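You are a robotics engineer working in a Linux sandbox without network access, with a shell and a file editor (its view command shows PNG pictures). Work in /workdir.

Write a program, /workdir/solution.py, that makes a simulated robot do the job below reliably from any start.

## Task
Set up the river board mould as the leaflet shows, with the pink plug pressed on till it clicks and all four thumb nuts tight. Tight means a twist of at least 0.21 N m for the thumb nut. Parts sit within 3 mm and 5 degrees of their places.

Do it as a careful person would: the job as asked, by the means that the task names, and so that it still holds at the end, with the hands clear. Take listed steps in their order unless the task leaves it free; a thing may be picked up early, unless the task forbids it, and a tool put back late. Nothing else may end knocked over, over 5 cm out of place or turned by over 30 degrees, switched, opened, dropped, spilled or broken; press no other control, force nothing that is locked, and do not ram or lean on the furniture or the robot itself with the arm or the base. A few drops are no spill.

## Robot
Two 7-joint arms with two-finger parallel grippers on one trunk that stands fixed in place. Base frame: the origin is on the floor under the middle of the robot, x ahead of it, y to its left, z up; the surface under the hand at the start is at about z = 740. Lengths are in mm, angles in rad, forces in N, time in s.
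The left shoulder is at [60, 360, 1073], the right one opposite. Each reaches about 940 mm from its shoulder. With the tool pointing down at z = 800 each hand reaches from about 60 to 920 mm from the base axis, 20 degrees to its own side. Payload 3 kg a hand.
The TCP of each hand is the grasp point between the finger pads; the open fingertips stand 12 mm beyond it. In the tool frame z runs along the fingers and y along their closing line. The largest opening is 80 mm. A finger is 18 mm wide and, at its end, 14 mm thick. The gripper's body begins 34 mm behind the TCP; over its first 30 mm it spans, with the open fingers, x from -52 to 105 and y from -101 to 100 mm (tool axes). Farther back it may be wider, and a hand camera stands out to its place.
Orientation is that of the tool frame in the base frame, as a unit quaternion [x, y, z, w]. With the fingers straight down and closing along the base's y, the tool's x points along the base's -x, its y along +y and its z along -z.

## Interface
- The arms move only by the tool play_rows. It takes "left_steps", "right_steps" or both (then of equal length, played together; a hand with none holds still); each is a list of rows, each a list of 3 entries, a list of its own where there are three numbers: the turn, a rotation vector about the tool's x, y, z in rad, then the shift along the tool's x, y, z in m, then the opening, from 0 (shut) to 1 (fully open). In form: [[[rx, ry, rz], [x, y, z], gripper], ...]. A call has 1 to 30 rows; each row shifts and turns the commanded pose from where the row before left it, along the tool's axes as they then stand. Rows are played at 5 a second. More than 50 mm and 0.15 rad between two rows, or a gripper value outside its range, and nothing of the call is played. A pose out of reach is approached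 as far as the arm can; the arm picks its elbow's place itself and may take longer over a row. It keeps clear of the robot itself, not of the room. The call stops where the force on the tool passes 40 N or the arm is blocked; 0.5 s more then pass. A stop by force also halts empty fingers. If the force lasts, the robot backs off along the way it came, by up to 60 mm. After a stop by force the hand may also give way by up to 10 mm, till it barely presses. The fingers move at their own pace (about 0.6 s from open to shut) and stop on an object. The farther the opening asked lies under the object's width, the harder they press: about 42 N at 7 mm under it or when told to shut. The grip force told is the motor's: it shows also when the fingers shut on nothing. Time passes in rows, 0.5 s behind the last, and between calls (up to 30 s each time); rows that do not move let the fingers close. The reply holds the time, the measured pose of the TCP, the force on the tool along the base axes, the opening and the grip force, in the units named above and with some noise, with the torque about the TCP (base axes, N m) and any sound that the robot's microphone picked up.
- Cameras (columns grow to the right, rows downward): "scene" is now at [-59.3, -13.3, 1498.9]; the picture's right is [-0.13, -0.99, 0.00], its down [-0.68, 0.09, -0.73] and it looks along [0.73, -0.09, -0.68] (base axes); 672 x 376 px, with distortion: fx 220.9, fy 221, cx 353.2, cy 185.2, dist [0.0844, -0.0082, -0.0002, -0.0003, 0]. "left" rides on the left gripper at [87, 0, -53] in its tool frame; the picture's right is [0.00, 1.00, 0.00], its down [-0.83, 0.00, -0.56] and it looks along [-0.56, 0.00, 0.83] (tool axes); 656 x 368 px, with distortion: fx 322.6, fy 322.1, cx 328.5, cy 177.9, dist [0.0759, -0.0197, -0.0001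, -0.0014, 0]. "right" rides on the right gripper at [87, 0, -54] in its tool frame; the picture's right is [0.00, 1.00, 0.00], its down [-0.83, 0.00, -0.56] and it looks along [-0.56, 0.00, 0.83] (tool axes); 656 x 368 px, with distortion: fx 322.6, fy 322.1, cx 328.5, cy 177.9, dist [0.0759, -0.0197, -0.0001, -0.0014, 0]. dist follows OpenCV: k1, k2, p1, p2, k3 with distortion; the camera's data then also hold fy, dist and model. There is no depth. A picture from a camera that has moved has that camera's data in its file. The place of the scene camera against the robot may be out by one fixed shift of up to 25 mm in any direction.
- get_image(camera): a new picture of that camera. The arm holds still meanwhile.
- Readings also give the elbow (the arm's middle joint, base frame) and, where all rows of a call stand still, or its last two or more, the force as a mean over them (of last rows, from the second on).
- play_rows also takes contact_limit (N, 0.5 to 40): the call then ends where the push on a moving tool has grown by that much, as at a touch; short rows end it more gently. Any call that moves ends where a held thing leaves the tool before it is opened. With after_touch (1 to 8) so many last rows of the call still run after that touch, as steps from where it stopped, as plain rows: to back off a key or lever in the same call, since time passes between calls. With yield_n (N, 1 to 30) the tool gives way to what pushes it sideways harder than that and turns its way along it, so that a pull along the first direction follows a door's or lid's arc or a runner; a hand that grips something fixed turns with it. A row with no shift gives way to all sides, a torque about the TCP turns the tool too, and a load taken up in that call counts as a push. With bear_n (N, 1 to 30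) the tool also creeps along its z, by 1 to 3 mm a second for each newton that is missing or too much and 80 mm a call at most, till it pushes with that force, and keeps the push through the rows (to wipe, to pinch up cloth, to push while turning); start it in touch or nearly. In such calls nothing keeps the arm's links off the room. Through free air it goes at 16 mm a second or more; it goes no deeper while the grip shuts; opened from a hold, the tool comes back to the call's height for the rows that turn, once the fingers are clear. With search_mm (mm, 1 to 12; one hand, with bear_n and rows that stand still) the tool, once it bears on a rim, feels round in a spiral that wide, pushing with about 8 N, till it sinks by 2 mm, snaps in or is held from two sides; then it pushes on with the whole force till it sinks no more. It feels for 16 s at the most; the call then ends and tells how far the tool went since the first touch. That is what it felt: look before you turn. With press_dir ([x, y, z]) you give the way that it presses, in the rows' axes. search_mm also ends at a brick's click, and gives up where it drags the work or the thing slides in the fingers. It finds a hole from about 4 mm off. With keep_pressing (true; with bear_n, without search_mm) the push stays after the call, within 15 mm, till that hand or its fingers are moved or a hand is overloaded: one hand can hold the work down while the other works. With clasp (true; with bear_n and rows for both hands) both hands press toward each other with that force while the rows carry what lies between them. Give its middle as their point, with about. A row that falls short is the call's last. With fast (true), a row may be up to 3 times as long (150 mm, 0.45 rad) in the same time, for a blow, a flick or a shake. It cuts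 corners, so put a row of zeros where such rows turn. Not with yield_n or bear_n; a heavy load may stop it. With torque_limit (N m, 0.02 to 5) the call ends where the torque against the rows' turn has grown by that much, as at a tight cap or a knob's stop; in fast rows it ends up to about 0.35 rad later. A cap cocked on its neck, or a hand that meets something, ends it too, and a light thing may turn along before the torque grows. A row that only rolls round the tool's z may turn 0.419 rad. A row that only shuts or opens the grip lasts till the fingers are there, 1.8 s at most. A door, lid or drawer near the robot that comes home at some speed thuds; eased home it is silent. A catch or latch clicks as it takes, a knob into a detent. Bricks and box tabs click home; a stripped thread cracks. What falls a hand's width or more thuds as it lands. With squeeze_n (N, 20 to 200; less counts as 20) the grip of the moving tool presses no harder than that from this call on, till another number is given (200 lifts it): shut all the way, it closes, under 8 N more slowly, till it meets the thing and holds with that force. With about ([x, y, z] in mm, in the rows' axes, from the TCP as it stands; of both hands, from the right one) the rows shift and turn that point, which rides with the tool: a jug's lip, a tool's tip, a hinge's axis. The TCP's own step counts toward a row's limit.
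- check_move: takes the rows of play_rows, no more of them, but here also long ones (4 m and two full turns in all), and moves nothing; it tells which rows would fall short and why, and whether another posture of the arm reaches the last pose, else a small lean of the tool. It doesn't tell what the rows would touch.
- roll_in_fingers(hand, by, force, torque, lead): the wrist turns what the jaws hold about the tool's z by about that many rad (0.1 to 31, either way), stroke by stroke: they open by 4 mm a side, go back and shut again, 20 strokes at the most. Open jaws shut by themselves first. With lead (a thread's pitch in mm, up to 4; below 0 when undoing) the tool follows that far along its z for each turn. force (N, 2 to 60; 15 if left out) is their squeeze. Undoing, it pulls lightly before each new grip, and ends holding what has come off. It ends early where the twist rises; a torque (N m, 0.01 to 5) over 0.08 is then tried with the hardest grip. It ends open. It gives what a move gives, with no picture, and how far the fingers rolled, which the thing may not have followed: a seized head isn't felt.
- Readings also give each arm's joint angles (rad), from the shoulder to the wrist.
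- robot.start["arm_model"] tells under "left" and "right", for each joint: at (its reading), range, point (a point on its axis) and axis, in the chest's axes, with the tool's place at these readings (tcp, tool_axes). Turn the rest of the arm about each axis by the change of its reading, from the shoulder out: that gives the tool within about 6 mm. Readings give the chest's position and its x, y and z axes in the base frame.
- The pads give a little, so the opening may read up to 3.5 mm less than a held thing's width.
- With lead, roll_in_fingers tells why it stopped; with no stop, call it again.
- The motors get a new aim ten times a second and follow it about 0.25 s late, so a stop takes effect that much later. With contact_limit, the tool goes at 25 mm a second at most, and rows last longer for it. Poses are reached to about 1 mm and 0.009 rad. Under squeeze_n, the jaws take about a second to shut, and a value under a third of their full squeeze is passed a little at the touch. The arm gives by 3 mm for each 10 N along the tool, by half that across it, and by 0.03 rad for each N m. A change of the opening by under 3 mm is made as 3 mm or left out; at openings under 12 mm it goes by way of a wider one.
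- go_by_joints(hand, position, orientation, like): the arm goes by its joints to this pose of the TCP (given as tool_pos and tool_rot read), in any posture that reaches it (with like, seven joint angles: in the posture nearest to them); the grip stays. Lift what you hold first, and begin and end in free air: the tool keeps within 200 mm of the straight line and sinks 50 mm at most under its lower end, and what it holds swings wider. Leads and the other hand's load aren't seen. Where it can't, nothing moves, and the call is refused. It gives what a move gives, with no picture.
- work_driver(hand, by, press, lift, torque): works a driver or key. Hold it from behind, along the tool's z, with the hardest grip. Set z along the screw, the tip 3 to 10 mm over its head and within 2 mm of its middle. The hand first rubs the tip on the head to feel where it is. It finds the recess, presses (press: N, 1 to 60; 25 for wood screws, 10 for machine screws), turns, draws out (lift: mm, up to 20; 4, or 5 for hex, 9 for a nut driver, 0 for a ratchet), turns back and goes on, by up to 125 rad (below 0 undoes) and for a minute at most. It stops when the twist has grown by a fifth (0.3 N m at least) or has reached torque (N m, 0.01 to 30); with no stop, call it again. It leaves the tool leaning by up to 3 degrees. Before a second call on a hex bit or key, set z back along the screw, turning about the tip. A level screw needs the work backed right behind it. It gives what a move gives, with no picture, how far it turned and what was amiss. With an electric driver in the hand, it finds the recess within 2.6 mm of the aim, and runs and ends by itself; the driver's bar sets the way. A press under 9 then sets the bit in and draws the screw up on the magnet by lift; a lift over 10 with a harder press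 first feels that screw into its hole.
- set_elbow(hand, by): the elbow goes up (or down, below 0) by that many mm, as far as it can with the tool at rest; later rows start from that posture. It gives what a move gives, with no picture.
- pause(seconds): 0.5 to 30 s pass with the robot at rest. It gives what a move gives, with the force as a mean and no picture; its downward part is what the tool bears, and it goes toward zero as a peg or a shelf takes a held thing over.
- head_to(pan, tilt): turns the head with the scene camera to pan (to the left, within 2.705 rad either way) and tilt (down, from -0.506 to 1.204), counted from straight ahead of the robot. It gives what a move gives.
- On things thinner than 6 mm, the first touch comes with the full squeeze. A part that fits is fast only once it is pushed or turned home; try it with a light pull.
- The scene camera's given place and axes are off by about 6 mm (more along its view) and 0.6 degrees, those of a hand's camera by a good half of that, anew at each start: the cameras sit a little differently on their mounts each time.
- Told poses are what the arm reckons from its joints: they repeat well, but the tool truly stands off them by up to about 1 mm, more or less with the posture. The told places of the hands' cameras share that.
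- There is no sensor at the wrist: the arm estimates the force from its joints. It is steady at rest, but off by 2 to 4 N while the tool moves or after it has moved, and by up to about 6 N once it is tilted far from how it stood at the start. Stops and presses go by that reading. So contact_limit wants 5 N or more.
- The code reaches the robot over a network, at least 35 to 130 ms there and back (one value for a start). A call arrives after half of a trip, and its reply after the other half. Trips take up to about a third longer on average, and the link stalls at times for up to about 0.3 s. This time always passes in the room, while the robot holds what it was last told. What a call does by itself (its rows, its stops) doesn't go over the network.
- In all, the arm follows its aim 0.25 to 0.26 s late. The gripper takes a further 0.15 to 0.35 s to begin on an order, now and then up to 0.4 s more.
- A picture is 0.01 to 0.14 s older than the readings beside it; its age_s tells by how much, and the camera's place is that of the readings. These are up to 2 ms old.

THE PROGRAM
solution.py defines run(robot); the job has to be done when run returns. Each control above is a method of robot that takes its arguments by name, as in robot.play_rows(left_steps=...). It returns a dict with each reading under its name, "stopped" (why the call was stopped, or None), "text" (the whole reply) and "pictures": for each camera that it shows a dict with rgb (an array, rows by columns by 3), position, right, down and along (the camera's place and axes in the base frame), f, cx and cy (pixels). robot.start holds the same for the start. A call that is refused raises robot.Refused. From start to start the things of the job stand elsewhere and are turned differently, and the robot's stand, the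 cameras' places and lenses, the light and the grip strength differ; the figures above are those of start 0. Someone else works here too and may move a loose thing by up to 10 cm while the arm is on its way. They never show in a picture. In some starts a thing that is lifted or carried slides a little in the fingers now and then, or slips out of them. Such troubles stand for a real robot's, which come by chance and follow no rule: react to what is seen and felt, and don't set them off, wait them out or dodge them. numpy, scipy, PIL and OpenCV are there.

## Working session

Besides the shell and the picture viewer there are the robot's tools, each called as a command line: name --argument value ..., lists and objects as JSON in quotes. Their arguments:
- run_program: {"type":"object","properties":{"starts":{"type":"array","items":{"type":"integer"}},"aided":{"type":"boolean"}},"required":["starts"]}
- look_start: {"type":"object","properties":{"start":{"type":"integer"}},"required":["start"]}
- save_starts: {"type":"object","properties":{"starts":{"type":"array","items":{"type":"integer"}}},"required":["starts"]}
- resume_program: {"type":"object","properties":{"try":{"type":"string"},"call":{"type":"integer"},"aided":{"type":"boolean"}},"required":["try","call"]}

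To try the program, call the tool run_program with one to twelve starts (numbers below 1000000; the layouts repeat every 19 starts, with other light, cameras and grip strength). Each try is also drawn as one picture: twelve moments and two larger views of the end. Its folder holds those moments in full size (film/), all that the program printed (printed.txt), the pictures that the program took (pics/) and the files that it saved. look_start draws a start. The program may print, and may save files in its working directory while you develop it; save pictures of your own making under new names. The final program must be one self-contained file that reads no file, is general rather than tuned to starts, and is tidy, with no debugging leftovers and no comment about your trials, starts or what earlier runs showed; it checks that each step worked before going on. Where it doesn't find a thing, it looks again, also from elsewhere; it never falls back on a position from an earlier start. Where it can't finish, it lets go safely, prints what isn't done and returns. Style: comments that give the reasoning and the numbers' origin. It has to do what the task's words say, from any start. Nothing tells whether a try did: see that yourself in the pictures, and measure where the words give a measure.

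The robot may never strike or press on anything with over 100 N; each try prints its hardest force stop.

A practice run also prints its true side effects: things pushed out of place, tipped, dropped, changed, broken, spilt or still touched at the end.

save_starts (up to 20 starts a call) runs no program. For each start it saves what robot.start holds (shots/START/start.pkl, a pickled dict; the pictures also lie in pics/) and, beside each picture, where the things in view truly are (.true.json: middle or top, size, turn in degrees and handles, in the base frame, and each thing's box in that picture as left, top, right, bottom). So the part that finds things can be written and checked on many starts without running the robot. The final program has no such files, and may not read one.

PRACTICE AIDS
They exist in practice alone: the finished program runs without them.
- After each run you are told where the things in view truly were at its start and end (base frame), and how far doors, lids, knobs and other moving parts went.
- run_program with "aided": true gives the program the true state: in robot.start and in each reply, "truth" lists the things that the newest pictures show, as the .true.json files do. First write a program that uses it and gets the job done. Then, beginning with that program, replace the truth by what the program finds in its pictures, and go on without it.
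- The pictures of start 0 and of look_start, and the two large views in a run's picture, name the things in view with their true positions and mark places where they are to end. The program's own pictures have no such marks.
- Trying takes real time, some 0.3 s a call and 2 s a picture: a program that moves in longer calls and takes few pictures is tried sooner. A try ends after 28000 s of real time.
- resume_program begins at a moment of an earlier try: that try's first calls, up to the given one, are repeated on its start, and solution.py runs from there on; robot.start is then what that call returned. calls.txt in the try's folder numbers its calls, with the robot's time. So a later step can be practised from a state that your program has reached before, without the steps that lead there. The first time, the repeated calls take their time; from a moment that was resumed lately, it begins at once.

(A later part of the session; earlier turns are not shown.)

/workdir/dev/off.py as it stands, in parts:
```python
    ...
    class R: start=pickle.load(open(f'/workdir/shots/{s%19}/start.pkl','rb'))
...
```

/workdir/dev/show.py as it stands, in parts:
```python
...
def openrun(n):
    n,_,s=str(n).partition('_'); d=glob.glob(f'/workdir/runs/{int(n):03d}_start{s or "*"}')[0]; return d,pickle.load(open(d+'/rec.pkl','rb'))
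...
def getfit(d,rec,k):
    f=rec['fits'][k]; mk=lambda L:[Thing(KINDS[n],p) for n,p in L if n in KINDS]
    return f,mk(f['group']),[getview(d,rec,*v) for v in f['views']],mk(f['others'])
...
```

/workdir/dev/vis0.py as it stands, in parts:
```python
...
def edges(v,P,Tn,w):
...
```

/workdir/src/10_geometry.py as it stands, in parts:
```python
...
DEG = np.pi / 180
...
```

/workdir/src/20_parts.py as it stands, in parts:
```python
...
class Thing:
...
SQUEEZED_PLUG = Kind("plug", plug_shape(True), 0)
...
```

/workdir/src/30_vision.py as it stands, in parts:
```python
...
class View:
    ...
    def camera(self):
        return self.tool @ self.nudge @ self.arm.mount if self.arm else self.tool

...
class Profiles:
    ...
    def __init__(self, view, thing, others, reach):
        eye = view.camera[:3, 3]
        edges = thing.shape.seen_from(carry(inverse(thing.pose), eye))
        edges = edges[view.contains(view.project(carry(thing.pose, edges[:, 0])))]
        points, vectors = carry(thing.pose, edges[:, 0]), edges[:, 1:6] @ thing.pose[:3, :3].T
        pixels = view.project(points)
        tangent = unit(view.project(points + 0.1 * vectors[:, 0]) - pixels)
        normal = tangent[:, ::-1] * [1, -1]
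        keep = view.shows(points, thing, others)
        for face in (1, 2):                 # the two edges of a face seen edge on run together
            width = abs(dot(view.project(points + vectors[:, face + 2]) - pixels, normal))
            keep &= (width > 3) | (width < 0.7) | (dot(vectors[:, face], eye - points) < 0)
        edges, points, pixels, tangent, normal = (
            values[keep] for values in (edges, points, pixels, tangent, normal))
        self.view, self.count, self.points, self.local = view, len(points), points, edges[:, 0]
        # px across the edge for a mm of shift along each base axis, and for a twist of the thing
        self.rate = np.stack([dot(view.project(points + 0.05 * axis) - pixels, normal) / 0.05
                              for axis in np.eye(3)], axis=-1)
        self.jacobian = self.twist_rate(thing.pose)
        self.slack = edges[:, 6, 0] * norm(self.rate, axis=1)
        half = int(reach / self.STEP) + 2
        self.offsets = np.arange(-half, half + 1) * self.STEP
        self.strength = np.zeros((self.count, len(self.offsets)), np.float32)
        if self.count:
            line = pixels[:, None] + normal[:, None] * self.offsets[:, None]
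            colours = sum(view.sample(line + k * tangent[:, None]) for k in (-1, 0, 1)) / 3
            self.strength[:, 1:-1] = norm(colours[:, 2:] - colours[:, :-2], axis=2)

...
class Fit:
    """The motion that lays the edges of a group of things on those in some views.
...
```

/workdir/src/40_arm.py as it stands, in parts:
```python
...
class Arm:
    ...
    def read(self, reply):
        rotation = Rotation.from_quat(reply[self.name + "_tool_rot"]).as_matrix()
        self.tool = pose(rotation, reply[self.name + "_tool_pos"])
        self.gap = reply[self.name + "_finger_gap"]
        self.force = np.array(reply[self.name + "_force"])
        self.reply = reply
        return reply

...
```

View /workdir/dev/v.png

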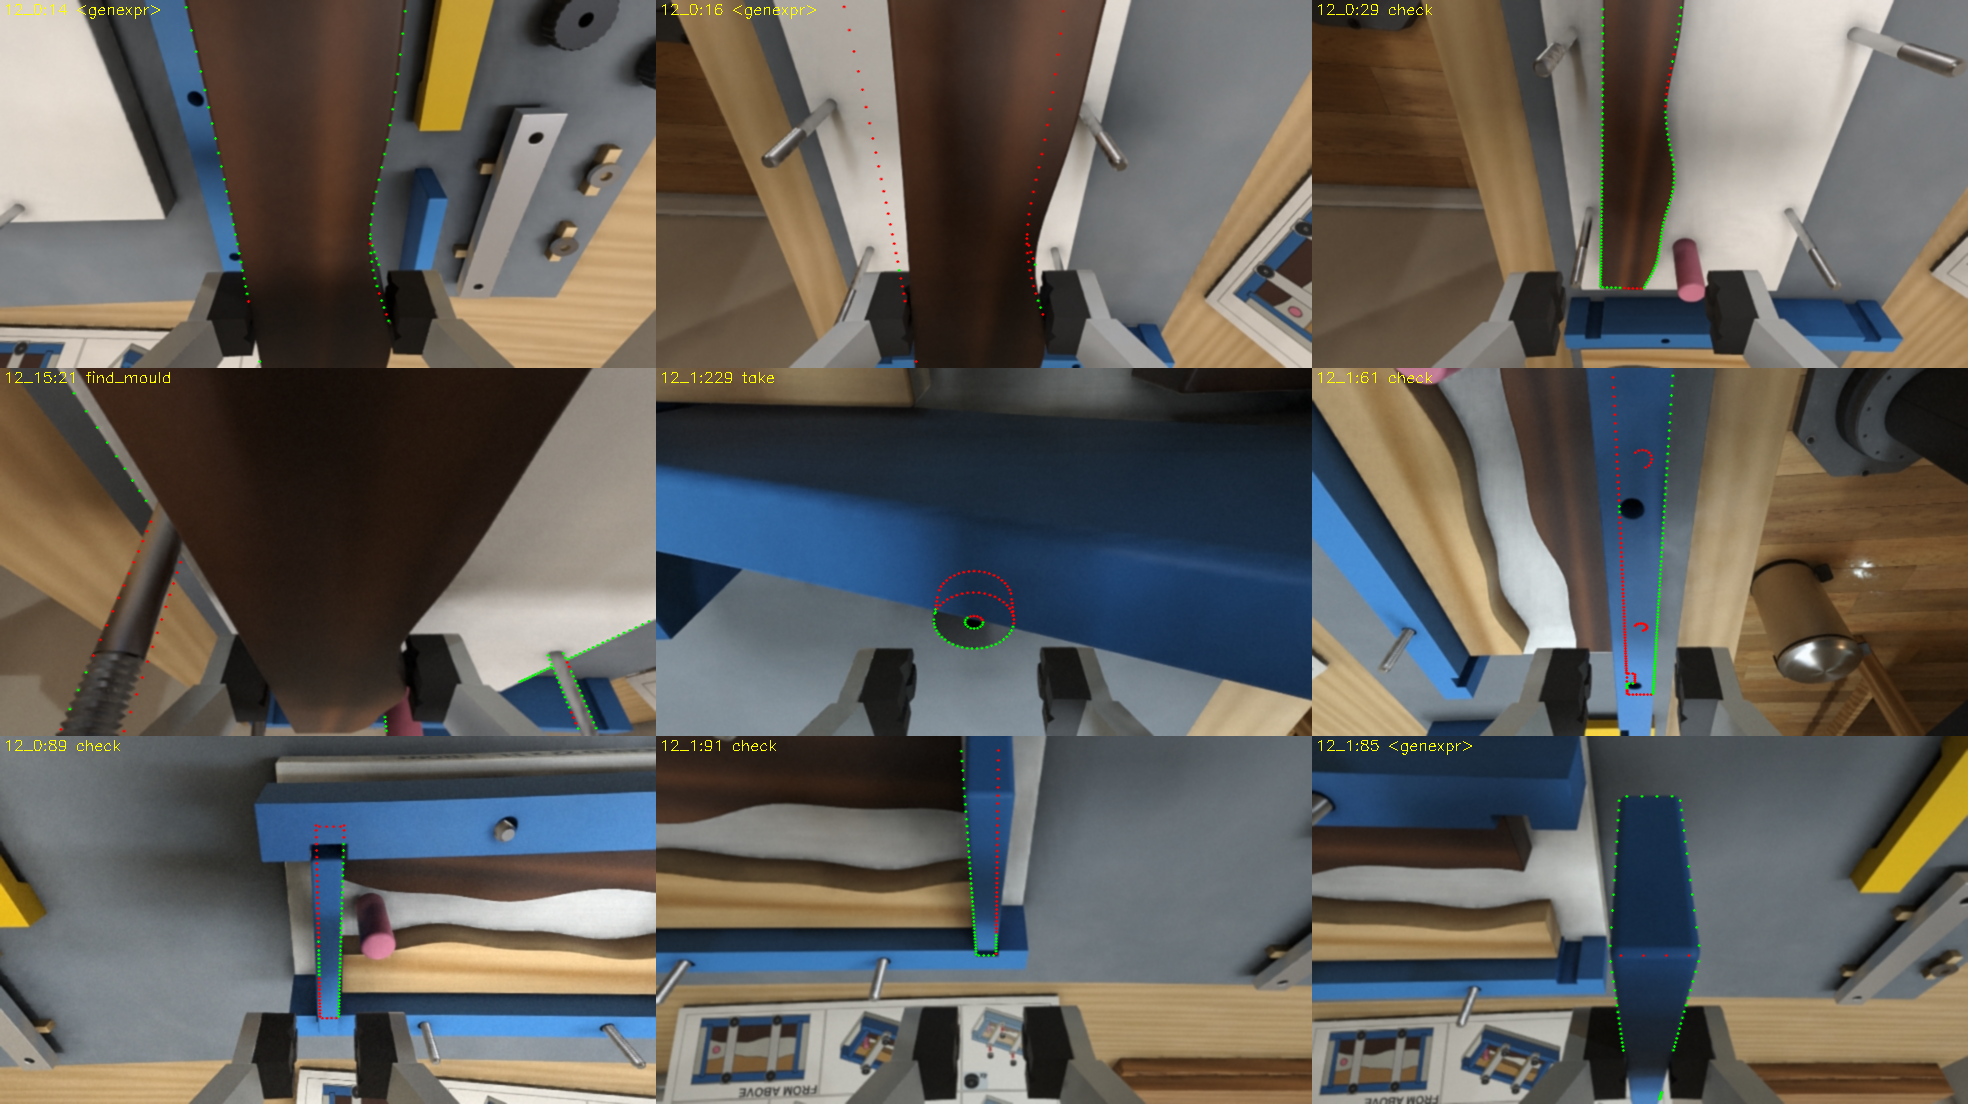

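```bash
cd /workdir && grep -B7 "TROUBLE fit_part the part slipped" runs/012_start0/log.txt | cut -c1-420; grep -h -B1 "left the tool" runs/0{08,09,10}_start0/log.txt | cut -c1-250; grep -h "lower \|relaxed\|====" runs/010_start0/log.txt runs/011_start{4,15}/log.txt | grep -A3 "==== \(end\|long\)" | cut -c1-70 | tr '\n' ';' | sed 's/# ====/\n/g; s/# //g; s/--;//g' | grep "wall"
```

```text
274 play {left: 3} t 515.6 [784.5 261.3 775.4] F [-0.4 -0.8  0.9] gap 23.4 41.7  
275 play {left: 11} t 518.5 [783.7 261.1 887. ] F [-0.6  0.3 -3. ] gap 23.4 41.3  
276 image left
  fit 127 <genexpr> clamp bar 1 sup 0.86 n 66 [-0.03  0.19  0.18  0.01 -0.11 -0.06] +- [0.08 0.11 0.16 0.3  0.13 0.1 ] 0.0s
  fit 128 <genexpr> clamp bar 1 sup 0.92 n 66 [-0.86  0.06  0.9  -0.   -0.77  0.23] +- [0.09 0.09 0.41 0.3  0.4  0.08] 0.0s
# held [ 0.86  0.18  0.89  0.01  0.11 -0.06]
277 play {left: 13} t 521.0 [719.1  44.3 887. ] F [-0.9 -2.5 -1.7] gap 0.0 32.1 stopped in row 7 (left hand): the held thing left the tool; the commanded pose is now the measured one heard: thud
# TROUBLE fit_part the part slipped out of the left hand
87 play {right: 5} t 170.7 [ 736.7 -359.2  771.5] F [-0.5  1.   0.2] gap 36.4 41.8  
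88 play {right: 10} t 172.6 [ 736.2 -360.1  886.6] F [0.3 0.9 0.5] gap 0.0 32.8 stopped in row 7 (right hand): the held thing left the tool; the commanded pose is now the measured one right joints allow a turn about the tool's z of: [5.76, -0.873] | 
# TROUBLE the right hand did not get where it should: stopped in row 7 (right hand): the held thing left the tool; the commanded pose is now the measured one
--
80 play {right: 5} t 166.8 [ 736.4 -358.   772.9] F [0.8 0.3 1. ] gap 36.3 41.8  
81 play {right: 9} t 168.7 [ 736.2 -358.3  812.2] F [ 0.6 -0.3  0.6] gap 26.2 0.1 stopped in row 8 (right hand): the held thing left the tool; the commanded pose is now the measured one 
--
280 play {right: 5} t 574.2 [ 791.  -479.6  774.8] F [ 1.  -0.3 -0.6] gap 23.4 42.0  
281 play {right: 9} t 575.6 [ 790.9 -479.7  809.9] F [ 0.3  0.2 -0.8] gap 0.0 32.2 stopped in row 5 (right hand): the held thing left the tool; the commanded pose is now the measured one 
 long wall [67.  0.] right [ 0.  0. 35.] [92.07 -0.    0.  ];
 long wall [-67.   0.] left [ 0.   0.  37.5] [-87.93   0.    -0.;
 end wall [  0. 116.] left [ 0.  0. 35.] [ 2.07 -0.   -0.  ];
 end wall [   0. -116.] right [-20.   0.  35.] [ 2.07 -0.   -0. ;
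 long wall [67.  0.] right [ 0.  0. 35.] [91.97 -0.03 -0.07] 0.3;lower False [ 0.53  0.11  0.69  0.19 -0.19  0.04];
 long wall [-67.   0.] right [25.48 -0.   34.95] [91.95 -0.03 -5;lower True [ 0.07 -0.01  0.6   0.06 -0.03  0.07];
 end wall [  0. 116.] left [-5.94  0.   34.82] [  2.08   0.04 -1;lower False [-0.37  0.39 -0.09  0.22 -0.08  0.08];
 end wall [   0. -116.] right [-20.48   0.    34.95] [ 1.99  0.0;lower False [ 0.81  0.34  0.47 -0.03  0.   -0.02];
 long wall [67.  0.] right [ 0.  0. 35.] [90.07 -0.01 -0.04] 0.4;lower True [ 0.54  1.02  0.83 -0.05 -0.14 -0.09];
 long wall [-67.   0.] right [21.7  -0.   37.09] [ 90.05   0.   ;lower True [ 0.37 -0.49  0.61  0.06 -0.01 -0.  ];
 end wall [   0. -116.] right [-20.48   0.    34.95] [ 0.01  0.0;lower True [ 0.74  0.15  1.42 -0.05  0.01  0.01];
 end wall [  0. 116.] left [-6.36  0.   34.59] [ -0.15   0.01 -1;lower False [ 0.42  0.58  0.06 -0.13  0.02 -0.1 ];
```

```bash
cd /workdir && python3 - <<'P'
s=open('src/30_vision.py').read()
s=s.replace("""        self.slack = edges[:, 6, 0] * norm(self.rate, axis=1)
""","""        # The models are good to a tenth of a millimetre, which counts close to the camera.
        self.slack = np.hypot(edges[:, 6, 0], 0.1) * norm(self.rate, axis=1)
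""")
open('src/30_vision.py','w').write(s)
P
cat > dev/t10.py <<'P'
exec(open('/workdir/dev/show.py').read().split("if __name__")[0])
K=np.array([1,1,1,DEG,DEG,DEG]); R={}
for r in sys.argv[1:]:
    d,rec=openrun(r)
    for k,f in enumerate(rec['fits']):
        if f['by'] in('<genexpr>','in_hand','see_in_hand') and f['spread'][0]==0.2:
            f,g,vs,o=getfit(d,rec,k); kind=g[0].kind
            if kind.name=='plug': g=[Thing(SQUEEZED_PLUG,g[0].pose)]
            p=1 if kind.period else 1e-6
            A=Fit(g,vs,o,[.2,.4,.2,.3*DEG,.15*DEG,.4*DEG*p],f['frame']); B=Fit(g,vs,o,[3,.6,2,.5*DEG,3*DEG,2*DEG*p],f['frame'])
            R.setdefault(kind.name,[]).append((A.support,B.support-A.support))
            if B.support-A.support>.1: print(r,k,kind.name,'%.2f %.2f'%(A.support,B.support),B.count,B.twist/K)
for n,v in R.items(): print(n,len(v),np.percentile(v,[5,50,95],axis=0).T.ravel())
P
python3 dev/t10.py 12_0 12_1 12_15 11_4
```

```text
12_0 16 walnut slab 0.14 0.91 51 [-2.05  0.84  0.01 -0.03 -0.19  3.97]
12_0 19 walnut slab 0.14 0.92 52 [-3.35  0.49  0.42 -0.04  0.21  3.94]
12_0 22 walnut slab 0.17 1.00 50 [-2.24  0.5   0.21 -0.03  0.16  3.83]
12_0 25 walnut slab 0.18 0.89 51 [-2.31  0.4  -0.13 -0.03 -0.15  3.68]
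12_0 104 press block 0.61 1.00 62 [ 0.41 -0.03  0.79 -0.02 -4.43  0.18]
12_1 84 end wall 0.79 0.97 66 [-0.58  0.02 -0.1   0.02  3.1   0.13]
12_1 87 end wall 0.79 0.97 69 [-0.64  0.05  0.23  0.02  3.93 -0.02]
12_1 94 press block 0.90 1.00 48 [-0.79 -0.   -0.31 -0.02 -1.37 -0.  ]
12_1 190 thumb nut 0.74 0.89 65 [-1.64  0.02  0.22  0.03  1.18  0.  ]
12_1 214 thumb nut 0.71 0.92 65 [-1.63  0.09  0.44 -0.02  1.25  0.  ]
12_1 226 thumb nut 0.69 0.88 65 [-1.79  0.12  0.54 -0.03  1.17 -0.  ]
12_15 2 plug 0.83 1.00 32 [-1.19 -0.23  1.24  0.06 -0.27 -0.  ]
11_4 68 end wall 0.88 0.98 64 [-0.69  1.43  0.06  0.36 -0.89  0.43]
plug 14 [ 0.81  1.    1.   -0.11 -0.    0.11]
walnut slab 29 [ 0.15  0.95  0.98 -0.04  0.    0.77]
maple slab 9 [ 0.98  1.    1.   -0.    0.    0.  ]
long wall 18 [ 0.97  1.    1.   -0.    0.    0.  ]
end wall 20 [ 0.78  0.95  0.98 -0.02  0.02  0.18]
press block 20 [ 0.88  1.    1.   -0.    0.    0.12]
clamp bar 10 [ 0.9   0.98  1.   -0.03 -0.    0.04]
washer 12 [ 0.85  0.97  1.   -0.03  0.    0.07]
thumb nut 13 [ 0.7   0.87  0.92 -0.    0.01  0.2 ]
```

```bash
cd /workdir; ls; ls src dev; wc -l src/*; cat dev/build.sh
```

```text
__pycache__
dev
pics
runs
shots
solution.py
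src
start0
dev:
above.py
ba.pkl
ba.py
build.sh
cal0.pkl
cal0.py
cal1.pkl
cal12.pkl
cal15.pkl
cal2.pkl
cal3.pkl
cal4.pkl
cal6.pkl
cal8.pkl
dims.py
e1.py
e2.py
e3.py
e4.py
e5.py
geo.py
lib0.py
log.py
m1.png
m2.png
mont.py
off.py
rect.py
rect2.py
sh.py
shapes0.py
show.py
stats.pkl
t1.py
t10.py
t2.py
t3.py
t4.py
t5.py
t6.py
t7.py
t8.py
t9.py
tab.py
tab.txt
v.png
v2.png
vis0.py
x1.py
x2.py
x3.py
z.py

src:
00_head.py
10_geometry.py
20_parts.py
30_vision.py
35_search.py
40_arm.py
50_plan.py
60_bench.py
70_job.py
   12 src/00_head.py
  185 src/10_geometry.py
  142 src/20_parts.py
  256 src/30_vision.py
   76 src/35_search.py
  140 src/40_arm.py
   79 src/50_plan.py
  159 src/60_bench.py
  250 src/70_job.py
 1299 total
#!/bin/bash
# concatenates src/*.py (and an optional experiment file) into solution.py
cd /workdir
python3 - "$@" <<'P'
import glob,sys
parts=[open(f).read().strip('\n') for f in sorted(glob.glob('src/*.py'))+sys.argv[1:]]
open('solution.py','w').write('\n\n\n'.join(parts)+'\n')
P
python3 -m py_compile solution.py && wc -l solution.py
```

```bash
cd /workdir; cat src/00_head.py src/10_geometry.py src/20_parts.py
```

```text
"""Sets up the river board mould as its leaflet shows."""

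import copy
import functools
import itertools

import cv2
import numpy as np
from numpy.linalg import inv as inverse, norm
from scipy.optimize import linear_sum_assignment
from scipy.spatial.transform import Rotation

# ---------------------------------------------------------------- geometry
# Poses are 4 x 4 matrices; lengths are in mm and angles in rad.

DEG = np.pi / 180
UP = np.array([0.0, 0.0, 1.0])
FAR = 25.0                                  # distances between bodies are told up to this


def pose(rotation=np.eye(3), position=(0, 0, 0)):
    result = np.eye(4)
    result[:3, :3], result[:3, 3] = rotation, position
    return result


def shift(x, y, z):
    return pose(position=(x, y, z))


def turn(x, y, z):
    """The pose that turns by a rotation vector."""
    return pose(cv2.Rodrigues(np.array([x, y, z], float))[0])


def level(x, y, z, yaw=0.0):
    return shift(x, y, z) @ turn(0, 0, yaw)


def from_twist(twist):
    return shift(*twist[:3]) @ turn(*twist[3:])


def to_twist(frame):
    return np.r_[frame[:3, 3], Rotation.from_matrix(frame[:3, :3]).as_rotvec()]


def carry(frame, points):
    return np.asarray(points) @ frame[:3, :3].T + frame[:3, 3]


def yaw_of(frame):
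    return np.arctan2(frame[1, 0] - frame[0, 1], frame[0, 0] + frame[1, 1])


def lean_of(frame):
    return np.arccos(np.clip(frame[2, 2], -1, 1))


def wrap(angle, period=2 * np.pi):
    return (angle + period / 2) % period - period / 2


def dot(a, b):
    return np.sum(a * b, axis=-1)


def unit(vectors):
    return vectors / np.maximum(norm(vectors, axis=-1, keepdims=True), 1e-9)


def rectangle(x0, x1, y0, y1):
    return np.array([[x0, y0], [x1, y0], [x1, y1], [x0, y1]], float)


def circle(x, y, radius, count):
    angles = np.arange(count) * 2 * np.pi / count
    return np.c_[x + radius * np.cos(angles), y + radius * np.sin(angles)]


def along(a, b, step):
    """Points about a step apart between a and b, none at the corners themselves."""
    count = max(1, round(norm(b - a) / step))
    return a + np.outer((np.arange(count) + 0.5) / count, b - a)


class Shape:
    """A rigid body: the edges that a camera sees of it, and convex solids that fill it."""

    def __init__(self):
        # An edge sample: its place and direction, the normals of its two faces, the ways
        # across these faces, and how far the picture may differ from the model there.
        self.edges = np.zeros((0, 7, 3))
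        self.rods = []                      # cylinders, whose outline depends on the view
        self.solids = []                    # (normals, offsets): inside, normals . p < offsets
        self.bounds, self.radius = None, 0  # the box (in that form) and the ball round them all
        self.skin = np.zeros((0, 3))        # points round their sides, to test for room

    def add_edge(self, points, direction, normals, ways, slack=0.0):
        rest = np.array([direction, *normals, *ways, [slack, 0, 0]], float)
        rows = [np.vstack([point, rest]) for point in points]
        self.edges = np.concatenate([self.edges, rows])

    def outline(self, polygon, z0, z1, step=3.0, bottom=True):
        """The edges of an upright prism; the polygon runs anticlockwise."""
        ring = np.c_[polygon, np.zeros(len(polygon))]
        sides = np.roll(ring, -1, axis=0) - ring
        outward = unit(np.cross(sides, UP))
        rise, width = UP * (z1 - z0), np.ptp(polygon, axis=0).min()
        for i, (start, side, out) in enumerate(zip(ring, sides, outward)):
            points = along(start, start + side, step)
            self.add_edge(points + UP * z1, unit(side), (UP, out), (-out * width, -rise))
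            if bottom:                      # the shadow under a thing blurs its lower edge
                self.add_edge(points + UP * z0, unit(side), (-UP, out), (-out * width, rise), 0.5)
            if np.cross(unit(sides[i - 1]), unit(side))[2] > 0.7:
                self.add_edge(along(start + UP * z0, start + UP * z1, step), UP,
                              (outward[i - 1], out), (-sides[i - 1], side))
        return self

    def fill(self, polygon, z0, z1, upper=None):
        """A convex solid that hides things and takes up room; it tapers to an upper polygon."""
        low, high = (np.c_[ring, np.full(len(ring), z)] for ring, z in
                     ((polygon, z0), (polygon if upper is None else upper, z1)))
        outward = unit(np.cross(np.roll(low, -1, axis=0) - low, high - low))
        self.solids.append((np.vstack([outward, UP, -UP]), np.r_[dot(outward, low), z1, -z0]))
        for ring in np.linspace(low, high, 2 + int((z1 - z0) / 6)):
            rim = [along(a, b, 6) for a, b in zip(ring, np.roll(ring, -1, axis=0))]
            self.skin = np.vstack([self.skin, ring, *rim])
        axes = np.vstack([np.eye(3), -np.eye(3)])
        self.bounds = axes, (self.skin @ axes.T).max(axis=0)
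        self.radius = norm(self.skin, axis=1).max()
        return self

    def box(self, length, width, z0, z1, bottom=True):
        polygon = rectangle(-length / 2, length / 2, -width / 2, width / 2)
        return self.outline(polygon, z0, z1, bottom=bottom).fill(polygon, z0, z1)

    def rod(self, x, y, radius, z0, z1, top=True, bottom=True, slack=0.0):
        count, rise = max(12, int(3.5 * radius)), UP * (z1 - z0)
        for out in np.c_[circle(0, 0, 1, count), np.zeros(count)]:
            point, direction, across = out * radius + [x, y, 0], np.cross(UP, out), -out * radius
            if top:
                self.add_edge([point + UP * z1], direction, (UP, out), (across, -rise), slack)
            if bottom:
                self.add_edge([point + UP * z0], direction, (-UP, out), (across, rise), 0.5)
        self.rods.append((x, y, radius, z0, z1, slack))
        return self.fill(circle(x, y, radius, 12), z0, z1)

    def far_rim(self, x, y, radius, z, slack):
        """Of the end of a rod that is rounded or chamfered only the far side shows as an edge."""
        for out in np.c_[circle(0, 0, 1, 24), np.zeros(24)]:
            self.add_edge([out * radius + [x, y, z]], np.cross(UP, out), (-out, -out),
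                          (-2 * radius * out, -2 * radius * out), slack)
        return self

    def hole(self, x, y, radius, z):
        for out in np.c_[circle(0, 0, 1, 16), np.zeros(16)]:
            self.add_edge([out * radius + [x, y, z]], np.cross(out, UP), (UP, UP),
                          (2 * radius * out, -2 * radius * out))
        return self

    def seen_from(self, eye):
        """The edge samples that face an eye (given in the body's own frame)."""
        sight = unit(eye - self.edges[:, 0])
        facing = dot(self.edges[:, 2:4], sight[:, None])
        samples = [self.edges[facing.max(axis=1) > 0.03]]
        for x, y, radius, z0, z1, slack in self.rods:
            distance = np.hypot(eye[0] - x, eye[1] - y)
            for side in (-1, 1) if distance > 1.5 * radius else ():
                angle = np.arctan2(eye[1] - y, eye[0] - x) + side * np.arccos(radius / distance)
                out = np.array([np.cos(angle), np.sin(angle), 0])
                foot, toward = out * radius + [x, y, 0], side * np.cross(out, UP)
                rest = [UP, toward, -toward, -2 * radius * out, -2 * radius * out, [slack, 0, 0]]
                samples.append([[point, *rest] for point in
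                                along(foot + UP * (z0 + 0.5), foot + UP * (z1 - 0.5), 2.0)])
        return np.concatenate(samples)

    def hides(self, eye, points, margin):
        """Which points lie behind the body, grown by a margin, as seen from the eye."""
        def crossed(rays, normals, offsets):
            rate, room = rays @ normals.T, offsets + margin - normals @ eye
            cut = room / np.where(abs(rate) < 1e-9, 1e-9, rate)
            enter = np.where(rate < -1e-9, cut, 0).max(axis=1)
            return enter < np.minimum(np.where(rate > -1e-9, cut, 1).min(axis=1), 1)

        hidden = crossed(points - eye, *self.bounds)
        if hidden.any():
            rays = points[hidden] - eye
            hidden[hidden] = np.any([crossed(rays, *solid) for solid in self.solids], axis=0)
        return hidden

    def distance(self, points):
        """About how far the nearest of the points is from the body; below 0 inside it."""
        normals, offsets = self.bounds
        points = points[(points @ normals.T - offsets).max(axis=1) < FAR]
        return min([FAR] + [(points @ normals.T - offsets).max(axis=1).min()
                            for normals, offsets in self.solids if len(points)])
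# ---------------------------------------------------------------- the kit
# Sizes were measured in close pictures of the parts. A part's frame lies in the middle of its
# underside, with x along it. The mould's frame lies under the middle of its base, on the mat:
# x runs from the side marked FRONT to the back, y to the left.

PLATE, WALL_TOP, BAR_TOP, STUD_TOP = 20.0, 56.0, 66.0, 81.0     # heights over the mat
STUDS = [(x, y) for y in (55, -55) for x in (-67, 67)]
PIN = (0, -90)
TIP = 12.0                                  # the fingertips stand this far beyond the TCP
# The slabs' widths, every 6 mm along them.
MAPLE_WIDTHS = [37.9, 37.4, 36.4, 35.2, 33.6, 31.9, 30.4, 29.5, 29.0, 29.4, 30.1, 31.4, 32.8,
                34.0, 35.0, 35.6, 36.0, 36.1, 36.1, 36.4, 37.0, 37.9, 39.0, 40.3, 41.4, 42.2,
                42.4, 41.9, 40.9, 39.4, 37.7, 36.1, 34.7, 33.6, 33.2, 33.0, 33.0]
WALNUT_WIDTHS = [33.2, 32.4, 31.7, 31.4, 31.6, 31.8, 31.9, 31.9, 31.7, 31.3, 30.8, 30.3, 30.3,
                 30.7, 31.7, 33.1, 34.8, 36.7, 38.6, 39.9, 40.7, 40.8, 40.5, 39.9, 39.1, 38.4,
                 38.1, 38.0, 38.2, 38.2, 38.2, 37.9, 37.1, 35.9, 34.2, 32.5, 31.0]


def base_shape():
    """A plate on low feet. Of a stud's chamfered end only the far rim shows as a sharp edge."""
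    shape = Shape().box(160, 280, 3.3, PLATE)
    for x, y in STUDS:
        shape.rod(x, y, 3, PLATE, STUD_TOP - 1, top=False, bottom=False)
        shape.far_rim(x, y, 3, STUD_TOP - 0.9, 0.15)
    return shape.rod(*PIN, 4, PLATE, PLATE + 9, top=False, bottom=False)


def long_wall_shape():
    """Its two grooves face +y."""
    near, far = 109.2, 122.8
    half = [(140, -10), (140, 10), (far, 10), (far, 4), (near, 4), (near, 10)]
    shape = Shape().outline(np.array(half + [(-x, y) for x, y in half[::-1]]), 0, 36)
    for x0, x1, y1 in (-140, 140, 4), (-140, -far, 10), (-near, near, 10), (far, 140, 10):
        shape.fill(rectangle(x0, x1, -10, y1), 0, 36)
    return shape.hole(-55, 0, 3.75, 36).hole(55, 0, 3.75, 36)


def slab_shape(widths, side):
    """Its wavy edge faces +y (side 1) or -y (side -1)."""
    x, half = np.linspace(-108, 108, len(widths)), max(widths) / 2
    wave = np.c_[x, side * (np.array(widths) - half)]
    polygon = np.vstack([[(-108, -side * half), (108, -side * half)], wave[::-1]])
    shape = Shape().outline(polygon[::side], 0, 20)
    for i in range(0, len(x) - 1, 3):
        piece = np.array([(x[i], -side * half), (x[i + 3], -side * half), wave[i + 3], wave[i]])
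        shape.fill(piece[::side], 0, 20)
    return shape


def end_wall_shape():
    """Its edges are rounded, which makes it look a little smaller and blurs them."""
    shape = Shape().outline(rectangle(-61.8, 61.8, -5.85, 5.85), 0.2, 35.8)
    shape.edges[:, 6, 0] = 0.3
    return shape.fill(rectangle(-62, 62, -6, 6), 0, 36)


def press_block_shape():
    """A bridge on two feet."""
    shape = Shape().outline(rectangle(-53, 53, -12, 12), 0, 16, bottom=False)
    for x0, x1, z0 in (-53, 53, 6), (-53, -29, 0), (29, 53, 0):
        shape.fill(rectangle(x0, x1, -12, 12), z0, 16)
    return shape


def plug_shape(squeezed):
    """Its top is rounded, so only the far rim shows. It is rubber, and narrower in a grip."""
    shape = Shape().rod(0, 0, 8.6 if squeezed else 9, 0, 39.6, top=False, slack=0.5 if squeezed else 0.2)
    return shape.far_rim(0, 0, 8.9, 39.6, 0.2)


def nut_shape():
    """A knurled wheel on a narrow boss."""
    shape = Shape().rod(0, 0, 13.7, 5, 16, slack=0.25).hole(0, 0, 3.1, 16)
    return shape.fill(circle(0, 0, 7, 12), 0, 5)


def finger_shape(gap, blur=0.0):
    """Both fingers in the tool frame: they thicken from 14 mm at the tips to 26 mm at the roots."""
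    shape = Shape()
    for side in (-1, 1):
        root, tip = (rectangle(-half - blur, half + blur,
                               *sorted(side * (gap / 2 + y) for y in (-blur, thickness + blur)))
                     for half, thickness in ((10.5, 28), (9, 14.5)))
        shape.fill(root, -34, TIP + blur, tip)
    return shape


@functools.lru_cache(maxsize=None)
def hand_shape(gap):
    """The fingers, the gripper's body, the block on its one side and the camera with its strut."""
    shape = finger_shape(gap)
    for x0, x1, half, z in ((-21, 21, 101, -34), (-52, 0, 17, -46), (72, 106, 17, -44),
                            (0, 75, 17, -60)):
        shape.fill(rectangle(x0, x1, -half, half), -85, z)
    return shape


class Kind:
    """A kind of part.

    The period is the turn after which it looks the same (0: any turn). The hue is log(red / green)
    and log(blue / green) in pictures. The tips are the heights on it down to which the fingertips
    may reach, the best one first.
    """

    def __init__(self, name, shape, period, hue=(0, 0), tips=()):
        self.name, self.shape, self.period, self.hue, self.tips = name, shape, period, hue, tips
        self.size = np.ptp(shape.skin, axis=0)
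        self.turns = [turn(0, 0, yaw) for yaw in np.arange(0, 2 * np.pi - 1e-6, period or 15 * DEG)]


class Thing:
    def __init__(self, kind, frame):
        self.kind, self.shape, self.pose = kind, kind.shape, frame

    def moved(self, motion):
        return Thing(self.kind, motion @ self.pose)

    def distance(self, shape, frame):
        """About how far it is from another body; below 0 where the two overlap."""
        between = inverse(self.pose) @ frame
        if norm(between[:3, 3]) > self.shape.radius + shape.radius + FAR:
            return FAR
        return min(self.shape.distance(carry(between, shape.skin)),
                   shape.distance(carry(inverse(between), self.shape.skin)))


GREY, BLUE = (0.0, -0.03), (-0.56, 0.37)
BASE = Kind("mould base", base_shape(), 2 * np.pi, GREY)
PLUG = Kind("plug", plug_shape(False), 0, (0.4, 0.15), (20, 25))
SQUEEZED_PLUG = Kind("plug", plug_shape(True), 0)
WALNUT = Kind("walnut slab", slab_shape(WALNUT_WIDTHS, 1), 2 * np.pi, (0.27, -0.17), (7, 9))
MAPLE = Kind("maple slab", slab_shape(MAPLE_WIDTHS, -1), 2 * np.pi, (0.18, -0.34), (7, 9))
LONG_WALL = Kind("long wall", long_wall_shape(), 2 * np.pi, BLUE, (23, 25.5))
END_WALL = Kind("end wall", end_wall_shape(), np.pi, BLUE, (23, 25.5))
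BLOCK = Kind("press block", press_block_shape(), np.pi, (0.2, -1.4), (4, 6))
BAR = Kind("clamp bar", Shape().box(164, 24, 0, 10).hole(-67, 0, 4, 10).hole(67, 0, 4, 10),
           np.pi, GREY, (2, 4))
WASHER = Kind("washer", Shape().rod(0, 0, 9, 0, 3).hole(0, 0, 3.3, 3), 0, (0.08, -0.13), (-3, 0.4))
NUT = Kind("thumb nut", nut_shape(), 0, GREY, (4, 6))
STICK = Kind("stick", Shape().box(36, 8, 0, 8), np.pi, (0.25, -0.4))
FENCE = Kind("fence", Shape().fill(rectangle(0, 20, -500, 500), 0, 200), 0)
```

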